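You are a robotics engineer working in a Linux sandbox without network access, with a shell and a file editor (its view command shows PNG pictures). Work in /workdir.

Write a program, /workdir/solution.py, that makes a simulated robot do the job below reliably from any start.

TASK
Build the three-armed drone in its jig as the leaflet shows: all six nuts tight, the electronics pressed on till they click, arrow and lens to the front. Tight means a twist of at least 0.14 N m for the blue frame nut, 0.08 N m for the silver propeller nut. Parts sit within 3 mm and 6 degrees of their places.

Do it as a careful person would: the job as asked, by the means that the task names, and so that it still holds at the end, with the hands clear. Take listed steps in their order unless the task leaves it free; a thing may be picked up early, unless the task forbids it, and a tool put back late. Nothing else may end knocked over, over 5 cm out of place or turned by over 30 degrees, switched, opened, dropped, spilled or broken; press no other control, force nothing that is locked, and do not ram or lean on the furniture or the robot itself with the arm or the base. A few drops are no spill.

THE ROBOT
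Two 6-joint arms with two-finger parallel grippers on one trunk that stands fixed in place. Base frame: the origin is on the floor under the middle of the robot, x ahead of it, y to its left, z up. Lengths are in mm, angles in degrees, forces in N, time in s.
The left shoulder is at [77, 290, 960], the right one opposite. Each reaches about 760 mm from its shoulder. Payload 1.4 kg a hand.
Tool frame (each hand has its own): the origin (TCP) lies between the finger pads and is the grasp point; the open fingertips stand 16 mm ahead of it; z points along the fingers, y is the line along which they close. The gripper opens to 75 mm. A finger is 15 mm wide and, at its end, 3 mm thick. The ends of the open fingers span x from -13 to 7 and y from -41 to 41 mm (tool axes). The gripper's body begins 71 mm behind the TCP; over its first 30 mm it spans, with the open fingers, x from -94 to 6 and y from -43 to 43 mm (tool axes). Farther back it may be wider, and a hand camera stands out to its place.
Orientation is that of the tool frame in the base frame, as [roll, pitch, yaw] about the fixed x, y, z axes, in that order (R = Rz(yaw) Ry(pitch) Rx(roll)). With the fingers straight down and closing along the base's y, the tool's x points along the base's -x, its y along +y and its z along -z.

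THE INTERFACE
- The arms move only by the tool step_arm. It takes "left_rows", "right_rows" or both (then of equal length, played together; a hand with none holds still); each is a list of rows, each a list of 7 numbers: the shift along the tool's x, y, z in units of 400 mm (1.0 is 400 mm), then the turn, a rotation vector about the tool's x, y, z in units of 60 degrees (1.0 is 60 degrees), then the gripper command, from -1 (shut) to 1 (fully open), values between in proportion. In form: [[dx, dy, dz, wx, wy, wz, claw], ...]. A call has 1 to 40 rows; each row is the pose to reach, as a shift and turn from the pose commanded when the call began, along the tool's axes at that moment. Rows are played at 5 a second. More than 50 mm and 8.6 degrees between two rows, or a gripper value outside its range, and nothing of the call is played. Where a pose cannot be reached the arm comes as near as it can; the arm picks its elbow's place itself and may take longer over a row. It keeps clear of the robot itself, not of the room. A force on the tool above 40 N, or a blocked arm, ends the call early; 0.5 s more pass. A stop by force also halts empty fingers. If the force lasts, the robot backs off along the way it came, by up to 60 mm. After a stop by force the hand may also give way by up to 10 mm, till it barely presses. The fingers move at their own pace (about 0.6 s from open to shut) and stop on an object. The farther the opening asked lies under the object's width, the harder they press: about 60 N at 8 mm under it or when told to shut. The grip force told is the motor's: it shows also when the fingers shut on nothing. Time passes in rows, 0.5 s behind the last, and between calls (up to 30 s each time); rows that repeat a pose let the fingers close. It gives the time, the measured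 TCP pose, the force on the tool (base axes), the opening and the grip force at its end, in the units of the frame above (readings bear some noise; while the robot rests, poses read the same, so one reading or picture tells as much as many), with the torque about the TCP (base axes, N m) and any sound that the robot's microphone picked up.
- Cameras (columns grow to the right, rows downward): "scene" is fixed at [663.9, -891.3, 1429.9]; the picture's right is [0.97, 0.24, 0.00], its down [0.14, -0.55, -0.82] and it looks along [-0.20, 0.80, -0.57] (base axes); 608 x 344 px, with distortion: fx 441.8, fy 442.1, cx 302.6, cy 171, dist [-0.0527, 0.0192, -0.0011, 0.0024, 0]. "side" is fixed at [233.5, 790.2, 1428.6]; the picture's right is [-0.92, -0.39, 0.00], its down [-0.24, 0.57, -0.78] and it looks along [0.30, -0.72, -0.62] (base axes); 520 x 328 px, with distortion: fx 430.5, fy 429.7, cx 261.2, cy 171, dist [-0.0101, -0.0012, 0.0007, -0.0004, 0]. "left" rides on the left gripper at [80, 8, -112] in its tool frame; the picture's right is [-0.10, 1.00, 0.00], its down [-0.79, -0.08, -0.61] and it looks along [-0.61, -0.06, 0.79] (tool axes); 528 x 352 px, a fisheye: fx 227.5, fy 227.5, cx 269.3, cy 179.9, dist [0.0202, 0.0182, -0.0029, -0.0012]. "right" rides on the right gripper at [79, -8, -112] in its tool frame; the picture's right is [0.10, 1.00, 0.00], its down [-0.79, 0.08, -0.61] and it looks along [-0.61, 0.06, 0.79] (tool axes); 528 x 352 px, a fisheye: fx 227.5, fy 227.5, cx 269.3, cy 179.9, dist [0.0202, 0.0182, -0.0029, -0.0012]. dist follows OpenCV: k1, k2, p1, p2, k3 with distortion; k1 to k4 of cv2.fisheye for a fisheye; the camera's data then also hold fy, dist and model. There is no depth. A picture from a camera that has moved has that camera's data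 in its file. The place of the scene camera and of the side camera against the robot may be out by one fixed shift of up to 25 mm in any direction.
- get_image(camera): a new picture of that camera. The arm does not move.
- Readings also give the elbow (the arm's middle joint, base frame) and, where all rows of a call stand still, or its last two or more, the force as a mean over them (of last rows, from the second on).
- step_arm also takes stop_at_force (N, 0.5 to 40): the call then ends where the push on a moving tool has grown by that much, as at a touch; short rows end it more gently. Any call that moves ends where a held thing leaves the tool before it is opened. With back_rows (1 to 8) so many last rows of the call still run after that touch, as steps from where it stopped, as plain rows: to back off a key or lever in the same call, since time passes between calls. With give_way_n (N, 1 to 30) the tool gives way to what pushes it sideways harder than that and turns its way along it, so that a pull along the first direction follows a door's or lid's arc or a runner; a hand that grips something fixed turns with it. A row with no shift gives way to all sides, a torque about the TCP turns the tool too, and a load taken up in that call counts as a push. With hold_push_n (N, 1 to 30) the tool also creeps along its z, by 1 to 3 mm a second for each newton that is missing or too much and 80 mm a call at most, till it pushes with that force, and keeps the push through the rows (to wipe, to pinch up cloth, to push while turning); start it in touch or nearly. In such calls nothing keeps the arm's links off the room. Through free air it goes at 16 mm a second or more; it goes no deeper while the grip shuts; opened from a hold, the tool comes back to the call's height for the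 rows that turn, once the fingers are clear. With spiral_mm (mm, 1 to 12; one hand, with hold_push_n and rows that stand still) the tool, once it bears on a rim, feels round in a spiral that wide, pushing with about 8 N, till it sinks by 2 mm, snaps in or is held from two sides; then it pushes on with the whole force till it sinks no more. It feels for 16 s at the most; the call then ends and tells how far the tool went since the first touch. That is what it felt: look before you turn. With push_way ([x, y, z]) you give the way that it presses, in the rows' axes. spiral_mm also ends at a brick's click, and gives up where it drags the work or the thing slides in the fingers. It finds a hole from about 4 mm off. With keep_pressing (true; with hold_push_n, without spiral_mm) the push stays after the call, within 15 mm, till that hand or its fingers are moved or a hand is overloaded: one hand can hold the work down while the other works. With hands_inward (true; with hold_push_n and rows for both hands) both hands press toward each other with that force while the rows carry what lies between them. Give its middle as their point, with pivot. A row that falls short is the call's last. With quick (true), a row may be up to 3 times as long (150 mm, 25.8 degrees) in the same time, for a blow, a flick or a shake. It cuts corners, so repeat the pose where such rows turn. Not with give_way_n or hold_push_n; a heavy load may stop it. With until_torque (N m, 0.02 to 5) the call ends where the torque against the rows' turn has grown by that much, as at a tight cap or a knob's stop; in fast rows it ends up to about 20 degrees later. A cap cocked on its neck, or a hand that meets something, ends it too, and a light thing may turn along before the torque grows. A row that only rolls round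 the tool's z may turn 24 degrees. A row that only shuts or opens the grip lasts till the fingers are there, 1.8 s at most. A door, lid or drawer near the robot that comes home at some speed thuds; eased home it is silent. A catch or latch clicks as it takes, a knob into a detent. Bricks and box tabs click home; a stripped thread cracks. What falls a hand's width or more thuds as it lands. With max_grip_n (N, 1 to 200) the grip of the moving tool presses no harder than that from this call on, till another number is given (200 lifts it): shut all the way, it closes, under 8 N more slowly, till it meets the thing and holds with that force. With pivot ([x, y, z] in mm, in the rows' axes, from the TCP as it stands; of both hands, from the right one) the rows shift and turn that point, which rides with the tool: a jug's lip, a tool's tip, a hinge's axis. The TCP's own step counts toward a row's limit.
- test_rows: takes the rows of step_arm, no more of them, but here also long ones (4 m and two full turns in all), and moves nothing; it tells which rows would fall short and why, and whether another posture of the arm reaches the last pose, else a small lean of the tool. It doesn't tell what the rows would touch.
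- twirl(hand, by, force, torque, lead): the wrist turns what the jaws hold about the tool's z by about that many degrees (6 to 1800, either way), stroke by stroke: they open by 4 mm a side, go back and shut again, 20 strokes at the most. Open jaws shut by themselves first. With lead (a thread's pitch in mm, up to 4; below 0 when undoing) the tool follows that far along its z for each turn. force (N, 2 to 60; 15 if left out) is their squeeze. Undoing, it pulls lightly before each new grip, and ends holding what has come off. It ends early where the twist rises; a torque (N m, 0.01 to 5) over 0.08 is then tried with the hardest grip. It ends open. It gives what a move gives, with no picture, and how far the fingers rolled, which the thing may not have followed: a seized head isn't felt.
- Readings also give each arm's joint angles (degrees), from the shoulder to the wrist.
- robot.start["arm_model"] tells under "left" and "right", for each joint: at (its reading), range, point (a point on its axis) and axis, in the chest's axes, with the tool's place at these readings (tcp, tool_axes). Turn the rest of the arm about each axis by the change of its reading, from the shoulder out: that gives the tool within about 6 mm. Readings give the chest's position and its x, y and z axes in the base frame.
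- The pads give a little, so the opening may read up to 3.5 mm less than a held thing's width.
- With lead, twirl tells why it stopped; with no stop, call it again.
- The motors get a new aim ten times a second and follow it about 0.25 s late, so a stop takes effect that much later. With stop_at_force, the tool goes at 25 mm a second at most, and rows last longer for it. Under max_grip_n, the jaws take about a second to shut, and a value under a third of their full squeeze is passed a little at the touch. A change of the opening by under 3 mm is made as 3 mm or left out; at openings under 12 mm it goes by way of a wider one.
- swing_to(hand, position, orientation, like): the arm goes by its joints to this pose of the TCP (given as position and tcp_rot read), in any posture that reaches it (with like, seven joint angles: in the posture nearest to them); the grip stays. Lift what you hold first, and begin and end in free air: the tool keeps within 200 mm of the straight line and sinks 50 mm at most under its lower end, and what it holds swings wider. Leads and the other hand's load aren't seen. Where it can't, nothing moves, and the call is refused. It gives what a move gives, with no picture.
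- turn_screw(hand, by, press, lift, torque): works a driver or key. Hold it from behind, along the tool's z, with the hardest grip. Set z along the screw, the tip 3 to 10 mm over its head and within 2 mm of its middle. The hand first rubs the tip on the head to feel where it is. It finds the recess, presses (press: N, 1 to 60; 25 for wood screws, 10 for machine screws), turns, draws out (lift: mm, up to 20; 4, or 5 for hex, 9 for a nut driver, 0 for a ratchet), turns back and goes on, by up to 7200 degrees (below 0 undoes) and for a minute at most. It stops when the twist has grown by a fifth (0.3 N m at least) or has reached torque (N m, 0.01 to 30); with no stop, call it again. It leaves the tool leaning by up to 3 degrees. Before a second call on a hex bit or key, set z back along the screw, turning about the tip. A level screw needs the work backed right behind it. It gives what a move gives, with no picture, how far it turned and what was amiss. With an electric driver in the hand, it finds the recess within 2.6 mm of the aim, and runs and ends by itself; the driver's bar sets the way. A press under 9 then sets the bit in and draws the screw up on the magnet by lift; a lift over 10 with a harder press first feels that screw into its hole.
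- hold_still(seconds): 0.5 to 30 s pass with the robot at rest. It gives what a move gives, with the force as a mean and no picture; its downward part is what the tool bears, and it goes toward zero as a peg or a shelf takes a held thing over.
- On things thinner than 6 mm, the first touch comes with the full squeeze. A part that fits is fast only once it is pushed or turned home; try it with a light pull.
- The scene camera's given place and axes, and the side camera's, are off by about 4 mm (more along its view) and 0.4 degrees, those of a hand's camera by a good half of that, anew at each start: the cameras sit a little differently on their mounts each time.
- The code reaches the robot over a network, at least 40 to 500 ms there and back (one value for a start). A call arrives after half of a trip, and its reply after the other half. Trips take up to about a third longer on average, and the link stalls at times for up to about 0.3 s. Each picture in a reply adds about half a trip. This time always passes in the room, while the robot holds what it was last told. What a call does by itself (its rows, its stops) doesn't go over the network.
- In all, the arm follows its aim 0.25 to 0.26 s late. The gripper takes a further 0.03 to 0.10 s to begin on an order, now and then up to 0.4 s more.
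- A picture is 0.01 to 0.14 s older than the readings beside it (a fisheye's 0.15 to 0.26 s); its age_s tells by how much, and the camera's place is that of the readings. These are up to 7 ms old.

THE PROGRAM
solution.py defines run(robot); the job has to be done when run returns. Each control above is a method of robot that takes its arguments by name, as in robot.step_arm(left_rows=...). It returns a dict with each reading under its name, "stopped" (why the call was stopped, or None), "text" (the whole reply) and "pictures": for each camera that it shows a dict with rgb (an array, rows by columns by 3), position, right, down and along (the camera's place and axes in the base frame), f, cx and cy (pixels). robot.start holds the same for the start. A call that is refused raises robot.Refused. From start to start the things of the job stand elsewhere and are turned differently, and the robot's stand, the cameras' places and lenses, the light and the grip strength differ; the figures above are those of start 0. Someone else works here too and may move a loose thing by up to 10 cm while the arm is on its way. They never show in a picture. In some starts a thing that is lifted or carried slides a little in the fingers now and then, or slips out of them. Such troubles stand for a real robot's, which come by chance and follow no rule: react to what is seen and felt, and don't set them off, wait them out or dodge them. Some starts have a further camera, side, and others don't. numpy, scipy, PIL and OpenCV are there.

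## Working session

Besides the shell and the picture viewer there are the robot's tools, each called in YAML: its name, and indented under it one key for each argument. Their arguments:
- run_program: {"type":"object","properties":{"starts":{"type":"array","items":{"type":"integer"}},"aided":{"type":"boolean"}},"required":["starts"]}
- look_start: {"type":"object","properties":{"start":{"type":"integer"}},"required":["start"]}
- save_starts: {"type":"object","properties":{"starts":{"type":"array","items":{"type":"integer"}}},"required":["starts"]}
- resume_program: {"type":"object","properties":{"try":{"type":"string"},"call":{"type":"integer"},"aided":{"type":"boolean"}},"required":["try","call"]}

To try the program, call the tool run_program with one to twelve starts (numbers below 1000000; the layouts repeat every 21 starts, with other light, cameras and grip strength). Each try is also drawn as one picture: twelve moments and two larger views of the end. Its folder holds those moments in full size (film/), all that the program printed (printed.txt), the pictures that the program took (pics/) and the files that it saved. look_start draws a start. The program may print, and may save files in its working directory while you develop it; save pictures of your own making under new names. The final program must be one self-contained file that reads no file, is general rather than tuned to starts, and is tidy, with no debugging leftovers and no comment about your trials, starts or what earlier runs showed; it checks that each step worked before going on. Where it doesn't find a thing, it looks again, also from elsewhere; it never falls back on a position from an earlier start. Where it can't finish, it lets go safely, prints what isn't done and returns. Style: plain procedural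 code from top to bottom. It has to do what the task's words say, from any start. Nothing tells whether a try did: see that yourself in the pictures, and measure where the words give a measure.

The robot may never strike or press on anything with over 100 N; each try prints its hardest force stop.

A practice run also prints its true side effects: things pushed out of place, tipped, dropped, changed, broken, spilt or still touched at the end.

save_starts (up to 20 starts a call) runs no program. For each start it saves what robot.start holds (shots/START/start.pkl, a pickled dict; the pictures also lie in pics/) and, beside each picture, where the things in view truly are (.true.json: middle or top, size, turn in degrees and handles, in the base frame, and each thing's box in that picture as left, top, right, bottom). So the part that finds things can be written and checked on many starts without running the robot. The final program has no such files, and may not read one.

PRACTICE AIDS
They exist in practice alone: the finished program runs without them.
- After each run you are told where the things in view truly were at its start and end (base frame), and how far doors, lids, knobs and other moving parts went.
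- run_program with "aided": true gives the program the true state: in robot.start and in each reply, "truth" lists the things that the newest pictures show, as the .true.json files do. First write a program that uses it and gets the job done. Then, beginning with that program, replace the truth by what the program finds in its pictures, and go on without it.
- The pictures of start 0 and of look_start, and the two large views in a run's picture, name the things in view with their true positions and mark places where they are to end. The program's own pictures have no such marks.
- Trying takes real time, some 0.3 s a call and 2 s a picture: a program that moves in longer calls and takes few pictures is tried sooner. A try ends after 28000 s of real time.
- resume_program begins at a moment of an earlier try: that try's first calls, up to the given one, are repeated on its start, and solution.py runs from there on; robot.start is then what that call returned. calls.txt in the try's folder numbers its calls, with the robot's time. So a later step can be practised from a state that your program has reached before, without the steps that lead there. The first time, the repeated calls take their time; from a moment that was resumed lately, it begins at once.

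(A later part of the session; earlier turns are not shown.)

```bash
cd /workdir && cat src/h_planning.py
```

```text
# ---------------------------------------------------------------- room for the hand, ways and grasps

# Where a part may be pinched: point, width, headings of the hand in the part's axes, and a handicap.
# Rough pinches let the part turn in the fingers, and serve only to bring it nearer.
ANY, SQUARE, ALONG, ACROSS, ROUGH = range(0, 360, 15), (0, 90, 180, 270), (0, 180), (90, 270), 10
PINCHES = {
    "arm": [((18, 0, 6), 14, ALONG, 0), ((42, 0, 7), 14, ALONG, 1), ((-10, 0, 6), 14, ALONG, 4), ((60, 0, 6), 14, ALONG, 3),
            ((82, 0, 19), 23.5, ANY, ROUGH)],
    "plate": [((-42, 0, 4), 60, ALONG, 0), ((-30, 0, 4), 60, ALONG, 0), ((38, 0, 3), 60, ALONG, 3), ((-70, 0, 3), 60, ALONG, 5),
              ((62, 0, 3), 60, ALONG, 5), ((38, -19, 22), 4, ANY, ROUGH)],
    "frame nut": [((0, 0, 7), 17, ANY, 0)],
    "battery": [((0, 0, 12), 28, ACROSS, 0), ((0, 0, 12), 54, ALONG, 1), ((0, 14, 12), 28, ACROSS, 3), ((0, -14, 12), 28, ACROSS, 3),
                ((0, 0, 12), 44, (60, 75, 105, 120, 240, 255, 285, 300), ROUGH), ((0, 0, 12), 60, (15, 30, 150, 165, 195, 210, 330, 345), ROUGH),
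                *[((0, y, 12), 36, [a + b for a in ACROSS for b in (-30, -15, 0, 15, 30)], ROUGH + 1) for y in (-19, 19)]],
    "controller": [((0, 0, 10), 34, SQUARE, 0), ((0, 0, 10), 46, ANY, ROUGH),
                   *[((x, y, 10), 40, (a - 15, a, a + 15), ROUGH + 1) for x, y, a in ((-10, 0, 0), (0, -10, 90), (10, 0, 180), (0, 10, 270))]],
    "camera": [((0, 0, 13), 19, ALONG, 0), ((0, 0, 13), 26, ANY, ROUGH), ((-4.5, 0, 13), 27, ANY, ROUGH + 2)],
    "receiver": [((0, 0, 10), 18, ALONG, 0), ((0, 0, 10), 14, ACROSS, 0), ((0, 0, 10), 23, ANY, ROUGH)],
    "antenna": [((0, 0, 43), 14.6, ANY, 0), ((0, 0, 24), 3.6, ANY, 2)],
    "GPS": [((0, 0, 13), 25.4, ANY, 0)],
    "propeller": [((0, 0, 5.5), 15, ALONG, 0), ((0, 0, 5.5), 38, [a + b for a in ALONG for b in (-45, -30, -15, 15, 30, 45)], ROUGH),
                  *[((x, 0, 4), 42 - 0.6 * abs(x), [a + b for a in ALONG for b in (-15, 0, 15)], ROUGH + abs(x) / 10) for x in (-30, 30, -43, 43)]],
    "propeller nut": [((0, 0, 7), 16.4, ANY, 0)],
}
# Balls that hold a hand (middle in the tool's axes, radius), and five along its arm.
BALLS = np.array([[0, 0, 0, 40], [-25, 0, -40, 55], [-44, 0, -85, 72], [-44, 0, -135, 60], [-44, 0, -175, 55], [25, 0, -120, 35],
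                  [75, 0, -115, 35], *[[0, 0, 0, 55]] * 5])


def skin(form, spacing=3.0):
    """Points on the edges and the upper faces of a shape."""
    if "skin" not in form:
        count = np.ceil(np.linalg.norm(form["b"] - form["a"], axis=1) / spacing).astype(int)
        points = [np.linspace(a, b, n + 1) for a, b, n in zip(form["a"], form["b"], count)]
        low, high = form["a"].min(0), form["a"].max(0)
        floor = np.mgrid[low[0]:high[0]:spacing, low[1]:high[1]:spacing, 0:1].reshape(3, -1).T
        rays = unit(floor - 1e5 * UP)
        far = cast([(form, np.eye(4))], 1e5 * UP, rays)[0]
        points = np.concatenate(points + [1e5 * UP + rays[far < np.inf] * far[far < np.inf, None]])
        form["skin"] = points[np.unique(np.round(points / 1.5), axis=0, return_index=True)[1]]
    return form["skin"]


def obstacles(job, *left_out):
    return np.concatenate([job["clutter"]] + [carry(at, skin(form)) for form, at in bodies(job, *left_out)])


@functools.lru_cache(maxsize=None)
def hand_solids(width, opening):
    """The half of the hand at positive y, with the room that a finger sweeps between a width and an opening."""
    a, b = width / 2, opening / 2
    waist = rect(-25, 7, a, b + 7.5)
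    return [solid(waist, -11, 16, BLACK, rect(-4.5, 7, a, b + 3)), solid(rect(-78, 7, a + 2, b + 36), -71, -11, BLACK, waist),
            solid(rect(-108, 10, -1, max(50, b + 42)), -100, -64, BLACK), solid(rect(-140, -10, -1, 40), -250, -100, BLACK),
            solid(rect(-15, 88, -1, 18), -130, -118, BLACK),
            solid(rect(-11, 11, -1, 26), -22, 2, BLACK, at=pose([80, 0, -112], [0, -37.6, 0]))]


def hand_hull(opening):
    hull = np.concatenate([np.linspace(s["v"][a], s["v"][b], 7) for s in hand_solids(0, opening) for a, b in s["edges"][:, :2]])
    return np.r_[hull, hull * [1, -1, 1]]


def room(tools, points, width, opening):
    """For each tool pose, how far the hand stays from the points and its body from the mat, and how high its tips are."""
    solids = hand_solids(width, opening)
    corners = np.concatenate([s["v"] for s in solids])
    corners = np.r_[corners, corners * [1, -1, 1]]
    heights = tools[:, 2, :3] @ corners.T + tools[:, 2, 3:] - MAT_TOP
    out = np.minimum(heights[:, corners[:, 2] < -50].min(1) / 2 - 1, 15)
    for k, tool in enumerate(tools):
        x, y, z = local = tool[:3, :3].T @ points.T - (tool[:3, 3] @ tool[:3, :3])[:, None]
        local[1] = np.abs(y)
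        local = local[:, (z < 23) & (y < opening / 2 + 22 - 0.5 * z) & (np.abs(x) < 30 - 1.2 * z)]
        for s in solids:
            out[k] = (s["normals"] @ local - s["offsets"][:, None]).max(0).min(initial=out[k])
    return out, heights.min(1)


def pinch_at(point, yaw, pitch, depth=4):
    """The tool pose whose fingertips reach past a point by a depth."""
    return tool_at(point, yaw, pitch) @ pose([-1.2 - 3 * np.sin(np.radians(pitch)), 0, depth - 16])


def tipped_pinches(kind):
    """The pinches of the upright part that close level after it has tipped, and rough ones about its middle."""
    form, found = SHAPES[kind], []
    for point, width, yaws, handicap in PINCHES[upright(kind)]:
        lines = [(form["rest"] @ tool_at(point, yaw))[:3, 1] for yaw in yaws]
        found.append((carry(form["rest"], point), width, [round(np.degrees(np.arctan2(-x, y))) for x, y, z in lines if abs(z) < 0.12], handicap))
    for yaw in ANY:
        along, across, height = carry(pose(turn=-yaw * UP), skin(form)).T
        near = np.abs(along) < 10
        middle = carry(pose(turn=yaw * UP), [0, (across[near].min() + across[near].max()) / 2, 0.55 * height[near].max()])
        found += [(middle, np.ptp(across[near]), [yaw], ROUGH + 1)] * bool(np.ptp(across[near]) < 45)
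    return found


def grasps(kind):
    """All ways to hold a part: the tool's pose in the part's axes, the width, a merit, and a number shared by alike ones."""
    form = SHAPES[kind]
    if "grasps" not in form:
        found, groups, period = [], {}, 360 // SYMMETRY.get(kind, 1)
        for k, (point, width, yaws, handicap) in enumerate(PINCHES[kind] if kind in KIT else tipped_pinches(kind)):
            for yaw in yaws:
                pinch = (*carry(pose(turn=-yaw * UP), point).round(1), yaw % period, handicap)
                for pitch in (*range(-50, 30, 10), *range(28, 47, 3), *range(48, 57, 2)):
                    for depth in (2.5, 4, 5.5, 7.5):
                        found.append(dict(tool=pinch_at(point, yaw, pitch, depth), width=width, rough=handicap >= ROUGH, name=(k, yaw, pitch, depth),
                                          merit=depth - 1.5 - handicap - 0.12 * abs(pitch - 5), blade=np.sign(point[0]) * (kind == "propeller"),
                                          way=(pinch, pitch), group=groups.setdefault((pinch, pitch, depth), len(groups))))
        form.update(grasps=found, fits={}, **{key: np.array([g[key] for g in found]) for key in ("tool", "merit", "rough", "group")})
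    return form["grasps"]


def spare_rating(spare, least):
    return np.where(spare > least, 4 * np.log(np.clip(spare, 1, 30) / 30), -np.inf)


def reach_rating(hand, tools, hover, least):
    """From 0 down, how near to the arm's limits tool poses are; -inf where they are beyond them or lie too flat."""
    usable = (np.abs(tools[..., 2, 1]) < 0.3) & (tools[..., 2, 2] < -0.5)
    return spare_rating(usable * np.minimum(ease(hand, tools), ease(hand, raised(tools, hover))), least)


def room_rating(kind, grasp, at, points, extra):
    """From 0 down, how much room a grasp of a part at a pose has, with the fingers extra mm wider; -inf with none."""
    form, width, tool = SHAPES[kind], grasp["width"], at @ grasp["tool"]
    if grasp["group"] not in form["fits"]:
        form["fits"][grasp["group"]] = room(raised(grasp["tool"], 1000)[None], skin(form) + 1000 * UP, width + 3, width + 3)[0][0] > 0.4
    if not form["fits"][grasp["group"]]:
        return -np.inf
    free, low = room(np.array([tool, raised(tool, 12)]), points, width, min(width + extra, 75))
    if free.min() < 0.3 or low[0] < min(carry(at, form["a"])[:, 2].min() - MAT_TOP, 0) - 0.5:
        return -np.inf
    over = points[points[:, 2] > tool[2, 3]]
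    free = min(*free, *room(np.array([raised(tool, height) for height in (24, 36, 48)]), over, width, min(width + extra, 75))[0] - 1.5, 6)
    return 6 * np.log((free + 0.6) / 6.6) if free >= 0.3 else -np.inf


def best_carry(hand, kind, start, goal, points, exact=True, floor=-60.0):
    """The best alike grasps to take a part at one pose and to put it at another: (rating, taking, putting) or None."""
    every, form, best = grasps(kind), SHAPES[kind], None
    reach = [reach_rating(hand, start @ form["tool"], 0, 3), reach_rating(hand, goal @ form["tool"], 25, 8 if exact else 3)]
    hopes = np.full((3, form["group"].max() + 1), -np.inf)
    for row, values in zip(hopes, (*reach, np.where(form["rough"] & exact, -np.inf, form["merit"]))):
        np.maximum.at(row, form["group"], values)
    for group in np.argsort(-hopes.sum(0)):
        if hopes[:, group].sum() <= floor:
            break
        rating, chosen = hopes[:, group].sum(), []
        for side, (at, extra) in enumerate(((start, 12), (goal, 7))):
            top, members = (floor - rating + hopes[side, group], None), np.flatnonzero(form["group"] == group)
            for k in members[np.argsort(-reach[side][members], kind="stable")]:
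                if reach[side][k] > top[0]:
                    value = reach[side][k] + room_rating(kind, every[k], at, points, extra)
                    top = (value, every[k]) if value > top[0] else top
            if top[1] is None:
                break
            rating += top[0] - hopes[side, group]
            chosen.append(top[1])
        if len(chosen) == 2:
            floor, best = rating, (rating, *chosen)
    return best


def best_way(kind, start, goals, points, exact=True, floor=-60.0):
    """The best carry by either hand to one of some goals: (rating, taking, putting, hand, goal) or None."""
    best = None
    for hand in HANDS:
        for goal in goals:
            found = best_carry(hand, kind, start, goal, points, exact, floor)
            floor, best = (found[0], (*found, hand, goal)) if found else (floor, best)
    return best


def promise(kind, at, points, exact, stages):
    """For poses on the mat (places x headings), how well a hand could carry a part between them and a given pose."""
    every, form, best = grasps(kind), SHAPES[kind], np.full(stages.shape[:2], -np.inf)
    for hand in HANDS:
        hopes = reach_rating(hand, at @ form["tool"], 25 * exact, 8 if exact else 3) + np.where(form["rough"] & exact, -np.inf, form["merit"])
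        tried = set()
        for k in np.argsort(-hopes)[:np.isfinite(hopes).sum()]:
            if len(tried) < 6 and every[k]["way"] not in tried:
                rating = hopes[k] + room_rating(kind, every[k], at, points, 7 if exact else 12)
                if rating > -np.inf:
                    tried.add(every[k]["way"])
                    best = np.maximum(best, rating + reach_rating(hand, stages @ every[k]["tool"], 0, 10))
    turns = SYMMETRY.get(kind, 1)
    return np.tile(best.reshape(len(best), turns, -1).max(1), turns)


def goals_of(seat):
    """The poses in which a part may be brought to rest on a seat."""
    return [raised(goal_of(dict(seat, yaw=yaw)), seat["rest"]) for yaw in (range(0, 180, 15) if seat["kind"] == "propeller" else [seat["yaw"]])]


def by_then(job, seat=None):
    """The job as it will stand when a seat's turn has come, or at the end."""
    before = list(itertools.takewhile(lambda s: s is not seat, job["seats"][len(job["built"]) - 1:]))
    gone = {s["kind"] for s in before} - {seat and seat["kind"]}
    return dict(job, parts=[p for p in job["parts"] if p["state"] != "loose" or upright(p["kind"]) not in gone], clutter=np.concatenate(
        [job["clutter"]] + [carry(goal, skin(SHAPES[s["kind"]])) for s in before for goal in goals_of(s)[::2]]))


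def access(job, part, *left_out):
    """How well a part can be picked up as it lies; -inf if not at all."""
    return (best_way(part["kind"], part["at"], [part["at"]], obstacles(job, part, *left_out), False) or [-np.inf])[0]


def stages_for(job, part, rest=np.eye(4)):
    """Poses of a part on the mat (places x headings), and for each 0 if it is free now and later, else -inf."""
    body, heights = carry(rest, skin(SHAPES[part["kind"]])[::2]) * [1, 1, 0], np.maximum(height_map(job, part), height_map(by_then(job), part))
    places = carry(job["jig"], level_grid(MAT_HALF - 15)[::10, ::10].reshape(-1, 3) + [*MAT_MIDDLE, -1])
    turns = np.array([pose(turn=[0, 0, heading(job["jig"]) + yaw]) @ pose(-body.mean(0)) for yaw in range(0, 360, 15)])
    free = np.zeros((len(places), len(turns)))
    for k, turn in enumerate(turns):
        spots = places[:, None] + carry(turn, body)
        on_mat = (np.abs(carry(inverse(job["jig"]), spots)[..., :2] - MAT_MIDDLE) < MAT_HALF - 2 + 10 * (part["kind"] == "plate")).all((1, 2))
        free[:, k] = np.where(on_mat & (heights[map_cells(spots)].max(1) <= MAT_TOP), 0, -np.inf)
    return np.array([pose(place) for place in places])[:, None] @ turns @ rest, free


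def best_stage(job, part, seat):
    """The carry to a free place on the mat from where a part best goes on to a seat, and the rating of going on."""
    kind, now, then = part["kind"], obstacles(job, part), obstacles(by_then(job, seat), part)
    goals, (stages, free) = goals_of(seat)[::2] * (kind in KIT), stages_for(job, part)
    places, far = stages[..., :3, 3].mean(1), np.maximum(reach_to(stages[..., 3]) - 450, 0) / 25
    handy = -45 - np.linalg.norm(stages[..., :2, 3] - [380, 0], axis=-1) / 20
    onward = np.max([handy] + [promise(kind, goal, then, True, stages) for goal in goals], 0)
    hopes = free + promise(kind, part["at"], now, False, stages) + onward - far
    hopes -= np.linalg.norm(stages[..., :3, 3] - goal_of(seat)[:3, 3], axis=-1) / 150
    best = (-np.inf, None, None)
    for _ in range(10):
        cell = np.unravel_index(hopes.argmax(), hopes.shape)
        first = best_way(kind, part["at"], [stages[cell]], now, False) if hopes[cell] > -np.inf else None
        if first:
            second = (best_way(kind, stages[cell], goals, then) or [handy[cell]])[0]
            worth = first[0] / 2 + second - far[cell]
            best = (worth, first, second) if worth > best[0] else best
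        hopes[np.linalg.norm(places - places[cell[0]], axis=1) < 45] -= 3
    return best[1:]


def best_righting(job, part):
    """The best carry that sets a tipped part up on a roomy place near the robot, or None."""
    stages, free = stages_for(job, part, SHAPES[part["kind"]]["righted"])
    places, points, best = stages[..., :3, 3].mean(1), obstacles(job, part), None
    hopes = np.minimum(KDTree(points[:, :2]).query(places[:, :2])[0], 70) - np.abs(reach_to(places) - 360) / 4 + free.max(1)
    for _ in range(4):
        k = hopes.argmax()
        best = best_way(part["kind"], part["at"], stages[k, free[k] == 0][::2], points, False, best[0] if best else -45) or best
        hopes[np.linalg.norm(places - places[k], axis=1) < 70] = -np.inf
    return best


def ground_under(job, place):
    return MAT_TOP if (np.abs(carry(inverse(job["jig"]), place)[:2] - MAT_MIDDLE) < MAT_HALF).all() else MAT_TOP - 2


def combings(hand, part):
    """Ways for a fingertip that turn a propeller end-on to a hand or draw another part nearer, with the part's pose after them."""
    middle, inward = part["at"][:3, 3], toward_shoulder(hand, part["at"])
    if part["kind"] != "propeller":
        behind = np.max((middle - carry(part["at"], skin(SHAPES[part["kind"]]))) @ inward) + 10
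        return [(middle + np.arange(-behind, 40, 4)[:, None] * inward, pose(35 * inward) @ part["at"], 0)]
    skew = wrap(heading(part["at"]) - bearing(hand, middle), 180)
    return [(np.array([middle + carry(pose(turn=angle * UP), side * far * inward) for angle in np.linspace(
        skew + np.sign(skew) * (lead + 6), np.sign(skew) * lead, 12)]), about(middle, turn=-skew * UP) @ part["at"], far / 10 - side)
        for side in (1, -1) for far, lead in ((32, 24), (44, 14)) if abs(skew) > 15]


def best_comb(job, part, least):
    """The hand and the tool poses that comb a part best with shut fingers, which reach farthest with the camera aside."""
    points, heights, best = obstacles(job, part), height_map(job, part), (-np.inf, None, None)
    for hand in HANDS:
        for spots, after, handicap in combings(hand, part):
            then = access(job, dict(part, at=after), part)
            if then < least:
                continue
            handicap += min(-then, 60) / 2 + 10 * (heights[map_cells(carry(after, skin(SHAPES[part["kind"]])))].max() > MAT_TOP + 1)
            for roll, pitch in itertools.product((90, -90), range(21, 60, 3)):
                tip = tool_at(2.5 * UP, bearing(hand, spots[0]), pitch) @ pose(turn=roll * UP) @ pose([-1, 0, -15])
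                tools = np.array([pose([*spot[:2], ground_under(job, spot)]) @ tip for spot in spots])
                rating = spare_rating(ease(hand, tools).min(), 3) - handicap - pitch / 10
                if rating > best[0] and room(tools[::3], points, 0, 0)[0].min() > 1:
                    best = (rating, hand, tools)
    return best[1:]


def height_map(job, *left_out):
    """The greatest height within about 14 mm of each place of a 4 mm grid."""
    heights, points = np.full((300, 400), MAT_TOP, np.float32), obstacles(job, *left_out)
    np.maximum.at(heights, map_cells(points), points[:, 2])
    return cv2.dilate(heights, cv2.getStructuringElement(cv2.MORPH_ELLIPSE, (9, 9)))


def map_cells(points):
    return tuple(np.clip((points[..., k] + shift) / 4, 0, last).astype(int) for k, shift, last in ((0, 100, 299), (1, 800, 399)))


def above(hand, at, height):
    """A pose raised, and drawn in or tilted where it would else come nearer to the arm's limits."""
    inward, across = toward_shoulder(hand, at), np.cross(UP, toward_shoulder(hand, at))
    changes = np.mgrid[0:150:2, -30:31:2].reshape(2, -1).T
    ways = np.tile(np.eye(4), (len(changes), 1, 1))
    ways[:, :3, :3] = Rotation.from_rotvec(changes[:, 1:] * across, degrees=True).as_matrix() @ at[:3, :3]
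    ways[:, :3, 3] = at[:3, 3] + height * UP + changes[:, :1] * inward
    lack = np.maximum(min(ease(hand, at), 8) - 0.1 - ease(hand, ways), 0)
    return ways[np.argmin(100 * lack + np.abs(changes) @ [1, 3])]


def route(job, hand, goal, opening=0):
    """A way up, over everything that is known, past the other arm and down to a pose: the rise and the rest, or None."""
    start, part, heights = wish(job, hand), job[hand]["held"], height_map(job)
    hull, beside = hand_hull(round(max(job[hand]["width"], opening))), true_pose(job, other(hand))[None]
    hull = np.r_[hull, carry(part["grip"], skin(SHAPES[part["kind"]])[::3])] if part else hull
    least = min(15, apart(hand, np.array([start, goal]), beside).min() - 3)
    for inward in (0, 80, 160):
        for level in np.arange(min(start[2, 3], goal[2, 3]), 1000, 10):
            ends = [above(hand, at, max(level - at[2, 3], 0)) for at in (start, goal)]
            drawn = [pose(inward * toward_shoulder(hand, at)) @ at for at in ends if inward]
            stops = [ends[0], *[at for at in drawn if ease(hand, at) > 5], ends[1]]
            way = [at for a, b in zip(stops, stops[1:]) for at in arc(hand, a, b)]
            points = np.array([carry(at, hull) for at in [ends[0]] + way])
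            if (points[..., 2] - heights[map_cells(points)]).min() > 10:
                break
        rise = line(start, ends[0], 12) + [ends[0]] if np.linalg.norm(gap(start, ends[0])[:3]) > 3 else []
        way += [ends[1]] + line(ends[1], goal, 12) if np.linalg.norm(gap(goal, ends[1])[:3]) > 3 else []
        if apart(hand, np.array(rise + way), beside).min() > least:
            return rise, way + [goal]
    return None


def arc(hand, start, goal):
    """Poses from one (left out) to another, with each joint turning evenly."""
    a, b, way = joints_for(hand, start)[0], joints_for(hand, goal)[0], gap(start, goal)
    count = int(max(np.linalg.norm(way[:3]) / 28, np.linalg.norm(way[3:]) / 6, np.abs(b - a).max() / 6)) + 2
    return [tool_for(hand, q) for q in np.linspace(a, b, count)[1:]]


def travel(job, hand, goal, opening=None):
    """Takes a hand through free air to a pose, and sets its opening on the way."""
    way = route(job, hand, goal, opening or 0)
    if way is None:
        raise Setback("the other arm is in the way")
    move(job, hand, way[0] + ([] if opening is None else [opening]) + way[1])
    if np.linalg.norm(gap(job[hand]["read"], job[hand]["aim"])[:3]) > 30:
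        raise Setback(f"the {hand} arm is held up")


def home_of(hand):
    side = np.sign(SHOULDER[hand][1])
    return tool_at([290, 420 * side, 960], 25 * side, 15)


def park(job, hand):
    """Takes a hand out of the way, after the other one if that bars the way."""
    if np.linalg.norm(gap(home_of(hand), wish(job, hand))[:3]) > 30:
        if route(job, hand, home_of(hand)) is None:
            travel(job, other(hand), home_of(other(hand)))
        travel(job, hand, home_of(hand))


def limb(hand, tools):
    """Middles of the balls that hold a hand and its arm, for tool poses."""
    swing, lift, elbow = np.radians(joints_for(hand, tools)[0].T[:3, :, None])
    out = np.cos(swing) * [1, 0, 0] + np.sin(swing) * [0, 1, 0]
    upper, fore = (np.sin(a) * out + np.cos(a) * UP for a in (lift, lift + elbow - np.radians(BEND)))
    arm = [SHOULDER[hand] + 20 * out + a * UPPER * upper + b * FORE * fore for a, b in ((0.6, 0), (1, 0), (1, 0.33), (1, 0.67), (1, 1))]
    return np.concatenate([tools[:, None, :3, 3] + BALLS[:-5, :3] @ tools[:, :3, :3].swapaxes(1, 2), np.stack(arm, 1)], 1)


def apart(hand, tools, beside):
    """How far an arm stays, at each of some tool poses, from the other one at all of its poses beside."""
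    far = np.linalg.norm(limb(hand, tools)[:, None, :, None] - limb(other(hand), beside)[None, :, None], axis=-1)
    return (far - BALLS[:, 3] - BALLS[:, 3:]).min((1, 2, 3))


def best_watch(job, hand, part, tool):
    """The pose from which the other hand's camera best tells how far a part lies from the camera of a hand at a pose."""
    form, at, watcher = SHAPES[part["kind"]], tool @ part["grip"], other(hand)
    point, mount, fingers = at[:3, 3] + 5 * UP, job[watcher]["mount"], finger_shape(75)
    view, turns, sights = dict(job[watcher]["lens"], at=mount), [], []
    for slant, turn, pitch in itertools.product((38, 50, 62), range(-80, 81, 20), range(0, 50, 10)):
        lined, ray = tool_at([0, 0, 0], turn, pitch), tool_at([0, 0, 0], 0, slant)[:3, 2]
        rays = (ray + np.r_[0.2 * np.eye(3), -0.2 * np.eye(3)]) @ lined[:3, :3]
        if in_picture(view, project(view, mount[:3, 3] + 100 * rays), 8).all() and (cast([(fingers, np.eye(4))], mount[:3, 3], rays)[1] < 0).all():
            turns.append(lined @ pose(-mount[:3, 3])), sights.append(ray)
    tools = np.array([pose(point, [0, 0, yaw]) @ pose(-far * ray) @ lined for far in (190, 230, 280, 340)
                      for yaw in range(0, 360, 12) for lined, ray in zip(turns, sights)])
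    tools = tools[(ease(watcher, tools) > 12) & (tools[:, 2, 3] > MAT_TOP + 30)]
    beside = np.array([tool, above(hand, tool, 60)])
    swept = np.concatenate([carry(over @ part["grip"], skin(form)[::25]) for over in beside])
    free = np.minimum(apart(watcher, tools, beside), np.min(
        np.linalg.norm(limb(watcher, tools)[:, :3, None] - swept, axis=-1) - BALLS[:3, 3:], (1, 2)))
    tools, rated = tools[np.argsort(-free)[:np.sum(free > 20)]], []
    heights, hull, tried = height_map(job), hand_hull(75), set()
    others, ray = bodies(job, near=point), unit(point - (tool @ job[hand]["mount"])[:3, 3])
    for watch, spare in zip(tools, -np.sort(-free)):
        eye, points = tuple(carry(watch, mount[:3, 3]).round()), carry(watch, hull)
        if eye not in tried and (points[:, 2] - heights[map_cells(points)]).min() > 15:
            tried.add(eye)
            view.update(at=watch @ mount, near=[(finger_shape(part["width"]), tool @ pose([x, 0, 2])) for x in (-2, 2)])
            edges = outline(view, form, at, others, most=120)
            points = carry(at, edges["local"])
            rates = edge_rates(view, points, edges["normal"]) @ ray * np.exp(-0.5 * (np.linalg.norm(points - point, axis=1) / 60) ** 2)
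            worth = np.sum(edges["trust"] * np.tanh(np.linalg.norm(edges["step"], axis=1) / 40) * np.abs(rates) ** 1.3)
            rated.append((worth * min(1, 0.6 + spare / 120), watch))
    rated.sort(key=lambda entry: -entry[0])
    return next((watch for worth, watch in rated[:20] if route(job, watcher, watch, 75)), None)
```

```bash
cd /workdir && cat src/i_handling.py
```

```text
# ---------------------------------------------------------------- taking and putting parts

LEAD_IN = np.array([0.7, 0.5, -1.0, 0.5, 0.5, 0.7])
# How a part may have turned in the fingers (tool axes), how freely it is fitted from there, and how much better it must fit.
SLIDES = [((0, 0, 0), (0.5, 1.5, 0.5), 0.06), *[((0, y, 0), (5, 10, 3), 0.15) for y in (0, -10, 10, -20, 20)],
          *[((x, 0, z), (10, 10, 20), 0.25) for z in (0, -12, 12, -24, 24, -36, 36) for x in (0, -12, 12)]]
# Places to try round a peg, along and across the hand's heading; the cameras tell the first less well.
SEARCH = [(0, 0), (1.3, 0), (-1.3, 0), (0, 0), (2.2, 0.8), (-2.2, -0.8), (0, 1.2), (0, -1.2)]


def refit_held(job, views, part):
    """Corrects a held part's pose in the fingers, also where it has slid. Only a second view tells its distance well."""
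    form, tool, axes = SHAPES[part["kind"]], views[0]["tool"], views[0]["at"][:3, :3]
    others, prior, pinch = bodies(job, near=tool[:3, 3]), tool @ part["grip"], carry(tool, [1, 0, 11])
    at, share = fit(views[:1], form, prior, [0.5, 0.5, 0.1, 1, 0.3, 0.3], others, (3, 2, 1.5), pinch, prior, axes)
    for turn, turns, gain in SLIDES:
        if share < 0.9 * part["share"]:
            start = slide(views[0], form, about(pinch, turn=tool[:3, :3] @ turn) @ prior, 11, others)
            slid, more = fit(views[:1], form, start, [1.2, 0.7, 1.2, *turns], others, (5, 4, 3, 2, 1.5), pinch, prior, tool[:3, :3])
            if more > share + gain:
                at, share = slid, more
                say("    slid", gap(inverse(tool) @ at, inverse(tool) @ prior), share)  #DBG
    part["share"] = min(max(share, 0.55), 0.95 * part["share"] + 0.05 * share)
    if len(views) > 1:
        ray, best, views[1]["near"] = unit(pinch - views[0]["at"][:3, 3]), (0, at), views[1]["near"][:1] + views[0]["near"]
        for shift in (0, -2, 2, -4, 4):
            trial, _ = fit(views, form, pose(shift * ray) @ at, [0.4, 0.4, 2, 0.7, 0.5, 0.5], others, (3, 2, 1.5), pinch, at, axes)
            good, count = (m[0, 0] for m in adjust([(views[1], [])], [(form, trial, [freedom(pinch, np.zeros(6))])], others, (1.5,)))
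            score = good * count / (count + 15) - 0.01 * abs(shift)
            best = (score, trial) if score > best[0] else best
        say("    depth", best[0], count, (best[1] - at)[:3, 3] @ ray)  #DBG
        at = best[1] if best[0] > 0.15 else at
    part["grip"] = inverse(tool) @ at
    say("    held", gap(part["grip"], inverse(tool) @ prior), share)  #DBG


def tip_height(tool):
    return carry(tool, [[7, 0, 15], [-5, 0, 15]])[:, 2].min()


def descend(job, hand, at, height=16.0, lead=0.0, **options):
    """Comes down slowly onto a pose; with a lead, each joint turns the same way at the end, whatever its friction."""
    way = line(above(hand, at, height), at, 2.5)
    for k, share in enumerate(lead * np.clip(1 - np.arange(len(way)) / 5, 0, 1)):
        way[k] = tool_for(hand, joints_for(hand, way[k])[0] + share * LEAD_IN)
    return move(job, hand, line(wish(job, hand), way[0], 12) + way + [at], **options)


def reach_round(job, hand, part, grasp):
    """Brings the open fingers round a part, touching the mat once for its height. Gives the last view."""
    trim, drop, ground = np.array([0, 0, -2.5]), None, ground_under(job, part["at"][:3, 3])
    flat = carry(part["at"], SHAPES[part["kind"]]["a"])[:, 2].min() < MAT_TOP + 2.5 and lean(part["at"]) < 2.5
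    if flat:
        ground = carry(part["at"], SHAPES[part["kind"]]["a"])[:, 2].min()
    hover, slant = 14, 1 - (part["at"] @ grasp["tool"])[2, 2] ** 2
    for attempt in range(7):
        goal = part["at"] @ grasp["tool"]
        clear = tip_height(goal) - ground
        touch = not hover and flat and clear < (12 if drop is None else 2)
        descend(job, hand, pose(np.r_[trim[:2], -clear - 10] if touch else trim) @ above(hand, goal, hover), 26 if touch else 16)
        view = snap(job, hand)
        drop = ground - tip_height(view["tool"]) if touch else drop
        if abs(drop or 0) > 7:
            raise Setback(f"the fingers stop on something beside the {part['kind']}")
        place_view(job, view, raised(view["tool"], drop or 0))
        if in_view(job, part, view):
            part["share"] = refit(job, part, [view], [2, 2, 0.1 + slant, 0.5, 0.5, 2] if flat else [3, 3, 2, 1, 1, 2], 6)
        miss = gap(above(hand, part["at"] @ grasp["tool"], hover), view["tool"])[:3]
        say("  miss", miss, part["share"], drop, clear)  #DBG
        if part["share"] < 0.3:
            raise Setback(f"the {part['kind']} is not where it was")
        off = np.abs([miss @ np.cross(view["tool"][:3, 1], UP), miss @ view["tool"][:3, 1], miss[2] * (clear >= 2)])
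        if not hover and (off < np.array([1.5 + 2.5 * slant, 1.8, 1.0]) + 0.25 * attempt).all():
            return view
        trim = trim + (np.r_[0.6 * miss[:2], -drop] if touch else 0.6 * miss)
        hover *= off[1] > 4
    raise Setback(f"the fingers do not get round the {part['kind']}")


def take(job, hand, part, grasp, alike):
    """Picks a part up with a grasp, and from then on counts it as held with an alike one."""
    arm, before = job[hand], part["at"]
    park(job, other(hand))
    travel(job, hand, above(hand, part["at"] @ grasp["tool"], 45), min(grasp["width"] + 14, 75))
    share = part["share"] = refit(job, part, [observe(job, hand)], [6, 6, 1.5, 1, 1, 5], 14)
    say("take", part["kind"], hand, grasp["name"], share, gap(part["at"], before), part["at"][:3, 3])  #DBG
    truth(job, part["at"][:3, 3])  #DBG
    if share < 0.45 or np.linalg.norm(gap(part["at"], before)[:2]) > 12:
        raise Setback(f"the {part['kind']} is not where it was")
    seen = inverse(reach_round(job, hand, part, grasp)["tool"]) @ part["at"] @ grasp["tool"]
    for force in (6, 200) if grasp["rough"] else (200,):
        move(job, hand, [0, 0], max_grip_n=force)
    say("  width", arm["width"], gap(seen, np.eye(4)))  #DBG
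    if not (0 if grasp["blade"] else 0.3 if grasp["rough"] else 0.9) * grasp["width"] - 3 < arm["width"] < grasp["width"] + 3:
        raise Setback(f"the fingers did not close on the {part['kind']}")
    grip = pose(seen[:3, 3] * [1, 0, 1], turn_of(seen) * [0, 1, 0]) @ inverse(alike["tool"])
    # A pinched blade stands up on edge; it is rolled part of the way back when put down, so that it falls the right way up.
    grip = grip @ about(4 * UP, turn=[27 * alike["blade"], 0, 0])
    part.update(state="held", grip=grip, width=arm["width"])
    arm["held"] = part
    slide_to(job, hand, above(hand, true_pose(job, hand), 20), 5)
    if not grasp["rough"]:
        refit_held(job, [snap(job, hand)], part)


def let_go(job, hand):
    arm, part = job[hand], job[hand]["held"]
    part.update(state="loose", at=true_pose(job, hand) @ part["grip"])
    arm["held"] = None
    back_off(job, hand, 9 if arm["width"] > 1.5 else 22)


def back_off(job, hand, wider=9):
    """Stops bearing on anything, opens the fingers a little and raises them."""
    at, opening = true_pose(job, hand), min(job[hand]["width"] + wider, 75)
    move(job, hand, [at, at, opening, opening], max_grip_n=200)
    slide_to(job, hand, above(hand, at, 35), 5)


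def put_down(job, hand, stage):
    """Sets the held part down on the mat, and notes that it has to be found anew."""
    part = job[hand]["held"]
    at = stage @ inverse(part["grip"])
    park(job, other(hand))
    travel(job, hand, above(hand, at, 16))
    descend(job, hand, raised(at, -9), 20)
    say("  put down", gap(true_pose(job, hand), at), job[hand]["force"])  #DBG
    let_go(job, hand)
    forget(job, part, stage[:3, 3])


def comb(job, hand, part, tools):
    """Draws the tips of shut fingers over the ground along a way that moves a part."""
    say("COMB", part["kind"], hand, carry(inverse(part["at"]), carry(tools[0], [1, 0, 15])), lean(tools[0] @ pose(turn=[0, 180, 0])))  #DBG
    park(job, other(hand))
    travel(job, hand, above(hand, tools[0], 45), 0)
    descend(job, hand, above(hand, tools[0], 22), 14)
    view, before = observe(job, hand), part["at"]
    if refit(job, part, [view], [6, 6, 1.5, 2, 2, 5], 14) > 0.3 and np.linalg.norm(gap(part["at"], before)[:2]) < 12:
        tools = pose((gap(part["at"], before) + gap(true_pose(job, hand), view["tool"]))[:3] * [1, 1, 0]) @ tools
        descend(job, hand, raised(tools[0], -5), 26)
        say("  comb down", gap(true_pose(job, hand), tools[0]), gap(part["at"], before))  #DBG
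        snap(job, hand)  #DBG
        move(job, hand, list(raised(tools, -3)))
        say("  combed", gap(true_pose(job, hand), tools[-1]), job[hand]["force"])  #DBG
        snap(job, hand)  #DBG
    back_off(job, hand, 0)
    forget(job, part, part["at"][:3, 3])


def look_both(job, hand):
    """Pictures of a hand's camera and of the other one, fitted to the jig, the drone and what the hand holds."""
    views, part = [snap(job, hand), snap(job, other(hand))], job[hand]["held"]
    if sight(job, views) < 0.45 and sight(job, views, True) < 0.45:
        raise Setback("the drone does not look as it should")
    if part:
        refit_held(job, views, part)
    say("    drone", gap(inverse(job["jig"]) @ job["parts"][0]["at"], np.eye(4)))  #DBG
    return views


def misfit(job, hand, seat, slant=np.eye(4)):
    """Shift and turn that would bring the held part onto its seat, as the cameras show both, and the part's place."""
    part = job[hand]["held"]
    at = look_both(job, hand)[0]["tool"] @ part["grip"]
    miss = offset(part["kind"], at, slant @ raised(goal_of(seat), seat["rest"]))
    say("  misfit", job["robot"].n, miss, "F", job[hand]["force"], "lag", gap(job[hand]["read"], job[hand]["aim"])[:3], "at", carry(inverse(job["jig"]), at[:3, 3]))  #DBG
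    return miss, at[:3, 3]


def line_up(job, hand, seat, slant=np.eye(4)):
    """Holds the part right over its seat, with the other hand watching. Gives the wish that would seat it."""
    height, part = seat["entry"] + 4.5, job[hand]["held"]
    at = raised(slant @ goal_of(seat) @ inverse(part["grip"]), seat["rest"] + height - 2.5)
    travel(job, hand, above(hand, at, 22))
    watch = best_watch(job, hand, part, raised(at, -2))
    if watch is not None:
        travel(job, other(hand), watch, 75)
        say("  watch", watch[:3, 3], gap(true_pose(job, other(hand)), watch))  #DBG
    for gain in (1.0, 0.7, 0.5):
        descend(job, hand, at, 20, 1)
        miss, place = misfit(job, hand, seat, slant)
        miss[2] += height
        at = about(place, gain * miss[:3], gain * miss[3:]) @ wish(job, hand)
        if np.linalg.norm(miss[:2]) < 1.5 and np.abs(miss[2:]).max() < 1.5:
            break
    return raised(at, -height)


def onto_peg(job, hand, seat):
    """Lowers the held part onto its peg, hop by hop where it stays on the tip. Gives the last misfit."""
    home, entry, entered = line_up(job, hand, seat), seat["entry"], False
    across = unit(home[:3, 1] * [1, 1, 0])
    for along, aside in SEARCH:
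        if not entered:
            descend(job, hand, raised(home, entry - 4.5), 25, 1)
            miss, place = misfit(job, hand, seat)
        if entered or miss[2] > 2.2 - entry:
            if entered:
                slide_to(job, hand, raised(home, 12), 2.5)
            slide_to(job, hand, raised(home, -3.5), 2.5, 1)
            miss, place = misfit(job, hand, seat)
            entered = miss[2] > 12 - entry
        if is_down(seat, miss):
            break
        shift = miss[:3] * [1, 1, 0] + (along * np.cross(across, UP) + aside * across) * (not entered)
        home = about(place, 0.7 * shift, 0.7 * miss[3:] * UP) @ home
    return miss


def into_pocket(job, hand, seat, choice):
    """Dips a corner of the held part into its pocket, pushes it into the pocket's corner and levels it. Gives the misfit."""
    part, goal, (a, b), ways = job[hand]["held"], raised(goal_of(seat), seat["rest"]), POCKETS[seat["kind"]][2:], []
    points = obstacles(job)
    for x, y in itertools.product((1, -1), repeat=2):
        corner, way, turn = carry(goal, [x * a, y * b, 0]), goal[:3, :3] @ [x, y, 0], goal[:3, :3] @ np.degrees([-y / b, x / a, 0])
        tool = raised(about(corner, -1.7 * way, turn) @ goal @ inverse(part["grip"]), seat["entry"] - 2)
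        free = min(*room(tool[None], points, part["width"], part["width"])[0], 5) + reach_rating(hand, tool, 25, 3)
        ways.append((free, corner, way, turn))
    _, corner, way, turn = sorted(ways, key=lambda entry: -entry[0])[choice % 3]
    say("  corner", [round(w[0], 1) for w in ways], way)  #DBG
    descend(job, hand, raised(line_up(job, hand, seat, about(corner, -1.7 * way, turn)), seat["entry"] - 5), 25, 1)
    at, shares = true_pose(job, hand), [*np.linspace(0, 1, 8), 1]
    move(job, hand, [pushed(hand, at, corner, 2.2 * share * way - 1.2 * UP) for share in shares])
    at = true_pose(job, hand)
    move(job, hand, [pushed(hand, about(corner, turn=-share * turn) @ at, corner, (2 - 1.5 * share) * way - (1 + 3 * share) * UP)
                     for share in shares])
    return misfit(job, hand, seat)[0]


def is_down(seat, miss):
    return miss[2] > -min(3.5, 0.5 * seat["entry"]) and np.linalg.norm(miss[:2]) < 3


def insert(job, hand, seat):
    """Brings the held part down on its seat, and presses it home if it has to click."""
    clicks = job["clicks"]
    for attempt in range(5 if seat["kind"] in POCKETS else 2):
        miss = into_pocket(job, hand, seat, attempt) if seat["kind"] in POCKETS else onto_peg(job, hand, seat)
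        if seat["clicks"] and job["clicks"] == clicks and (is_down(seat, miss) or np.linalg.norm(miss[:2]) < 1.2):
            press(job, hand, seat)
            miss = miss if job["clicks"] > clicks else misfit(job, hand, seat)[0]
        if job["clicks"] > clicks or is_down(seat, miss):
            return
    raise Setback(f"the {seat['kind']} does not go onto its seat")


# ---------------------------------------------------------------- pressing parts home

def hold_down(job, hand):
    """Takes hold of a motor and bears on it, so that a push on the nose does not tip the drone."""
    points, beside = obstacles(job), true_pose(job, other(hand))[None]
    motors = [carry(part["at"], [82, 0, 18]) for part in job["built"] if part["kind"] == "arm"]
    tools = np.array([pinch_at(motor, bearing(hand, motor) + yaw, pitch)
                      for motor in motors for yaw in range(-105, 106, 15) for pitch in range(-10, 51, 10)])
    free = np.minimum(apart(hand, tools, beside), apart(hand, raised(tools, 40), beside))
    rating = reach_rating(hand, tools, 40, 8) + np.minimum(free, 50) / 5 + 5 * -tools[:, 2, 2]
    for k in np.argsort(-rating)[:np.isfinite(rating).sum()]:
        if room(np.array([raised(tools[k], height) for height in (0, 15, 30)]), points, 27, 40)[0].min() > 1.5 \
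                and route(job, hand, above(hand, tools[k], 40), 40):
            say("  hold", k // 105, free[k], rating[k])  #DBG
            travel(job, hand, above(hand, tools[k], 40), 40)
            descend(job, hand, raised(tools[k], -2), 30)
            move(job, hand, [0, 0], max_grip_n=200)
            at = true_pose(job, hand)
            if 18 < job[hand]["width"] < 28:
                move(job, hand, [pushed(hand, at, motors[k * len(motors) // len(tools)], -force * UP) for force in (*range(2, 13, 2), 12)])
            state(job, hand, "  holding")  #DBG
            return


def press(job, hand, seat):
    """Pushes straight down on a seat, harder and harder, until there is a click."""
    point, nose = goal_of(seat)[:3, 3], seat["place"][0] < -55
    if nose:
        hold_down(job, other(hand))
    at, force, played, clicks = true_pose(job, hand), 2, True, job["clicks"]
    while played and force < 30 and job["clicks"] == clicks:
        played = move(job, hand, [pushed(hand, at, point, -(force + more) * UP) for more in (1, 2, 3, 3)])
        force += 3
        say("  press", force, gap(true_pose(job, hand), at), job[hand]["force"])  #DBG
    move(job, hand, [pushed(hand, at, point, -less * UP) for less in (*range(force * played, 2, -3), 2, 2)])
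    say("  unloaded", gap(true_pose(job, hand), at), job[hand]["force"])  #DBG
    if nose and job[other(hand)]["opening"] == 0:
        back_off(job, other(hand))


def press_on_top(job, seat):
    """Presses a part that rests on its seat with the tips of shut fingers."""
    part, ways = seat["part"], []
    top, points = carry(part["at"], [0, 0, SHAPES[part["kind"]]["a"][:, 2].max()]), obstacles(job, part)
    for hand in HANDS:
        tools = np.array([tool_at(top, bearing(hand, top) + yaw, pitch) @ pose([-1 - 6 * np.tanh(pitch / 8), 0, -15])
                          for yaw in (0, -30, 30, -60, 60) for pitch in range(0, 51, 10)])
        rating = reach_rating(hand, tools, 30, 8) + np.minimum(room(tools, points, 0, 0)[0], 5) + 10 * -tools[:, 2, 2]
        ways.append((rating.max(), hand, tools[rating.argmax()]))
    _, hand, tool = max(ways, key=lambda entry: entry[0])
    say("TOP PRESS", hand)  #DBG
    park(job, other(hand))
    travel(job, hand, above(hand, tool, 30), 0)
    descend(job, hand, raised(tool, 8), 20, 1)
    miss = gap(tool, observe(job, hand)["tool"])[:3] * [1, 1, 0]
    descend(job, hand, pose(miss - 5 * UP) @ tool, 28, 1)
    press(job, hand, seat)
    slide_to(job, hand, above(hand, true_pose(job, hand), 35), 5)


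# ---------------------------------------------------------------- tightening nuts

def best_stroke(job, part, place):
    """The hand and the tool poses, 5 degrees apart, of the longest clockwise stroke round a nut."""
    level = [dict(p, at=goal_of(p["seat"])) if p["kind"] == "plate" else p for p in job["parts"] if p is not part]
    points, best = obstacles(dict(job, parts=level)), (-np.inf, None, None)
    points = points[np.linalg.norm(points - place, axis=1) < 220]
    for hand in HANDS:
        for pitch in range(0, 56, 5):
            tools = np.array([pinch_at(place + 8.5 * UP, bearing(hand, place) + yaw, pitch) for yaw in range(150, -151, -5)])
            usable = np.minimum(ease(hand, tools), ease(hand, raised(tools, 12)) + 4) > 10
            usable[usable] = np.min(room(tools[usable], points, 15, 27), 0) > 1.5
            for first, last in np.flatnonzero(np.diff(np.r_[0, usable, 0])).reshape(-1, 2):
                count = min(last - first, 39)
                first = np.clip(11, first, last - count)
                if count > 5 and count - pitch / 5 > best[0]:
                    best = (count - pitch / 5, hand, tools[first:first + count])
    return best[1:]


def tighten(job, seat, part):
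    """Runs a nut down stroke by stroke, and slowly at the end, until it stands against the twist asked for in two grips."""
    place = goal_of(seat)[:3, 3]
    hand, stroke = best_stroke(job, part, place)
    if hand is None:
        raise Setback(f"no room to turn the {part['kind']}")
    say("stroke", hand, len(stroke) * 5, lean(stroke[0] @ pose(turn=[0, 180, 0])))  #DBG
    park(job, other(hand))
    travel(job, hand, above(hand, stroke[0], 30), 27)
    view = observe(job, hand)
    stroke = pose(goal_of(seat)[:3, 3] - place - gap(view["tool"], true_pose(job, hand))[:3] / 2) @ stroke
    marks = np.linspace(0, len(stroke) - 1, len(stroke) // 4 + 2).round().astype(int)
    descend(job, hand, raised(stroke[0], -1), 25)
    say("  at nut", gap(true_pose(job, hand), stroke[0]))  #DBG
    arm, turned, k, twists, played, firm = job[hand], 0, 0, [0], True, 0
    while firm < 2:
        if k >= len(stroke) - 2 or twists[-1] >= seat["twist"]:
            move(job, hand, [27, *stroke[marks[marks < k][::-1]]], quick=True)
            k = 0
        if played and max(twists[-2:]) < 0.5 * seat["twist"]:
            firm = 0
            played = move(job, hand, [0] * int(k == 0) + list(stroke[marks[marks > k]]), quick=True, max_grip_n=seat["squeeze"],
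                          until_torque=0.6 * seat["twist"])
        else:
            played = move(job, hand, [0] * int(k == 0) + list(stroke[k + 1:k + 3]), max_grip_n=seat["squeeze"])
        reached = max(np.argmin([np.linalg.norm(gap(at, wish(job, hand))[3:]) for at in stroke]), k + 1)
        turned, k = turned + 5 * (reached - k), reached
        twists.append(arm["torque"][2])
        firm += twists[-1] >= seat["twist"]
        say("  stroke", turned, k, "w", arm["width"], "T", arm["torque"], "F", arm["force"], gap(true_pose(job, hand), stroke[k]))  #DBG
        if arm["width"] < 10 or turned > 14 * 360:
            raise Setback(f"the {part['kind']} does not get tight")
    say("TIGHT", turned, "free %.2f" % np.median(twists[1:-4] or [0]), np.array(twists[-5:]))  #DBG
    back_off(job, hand)
    return hand
```

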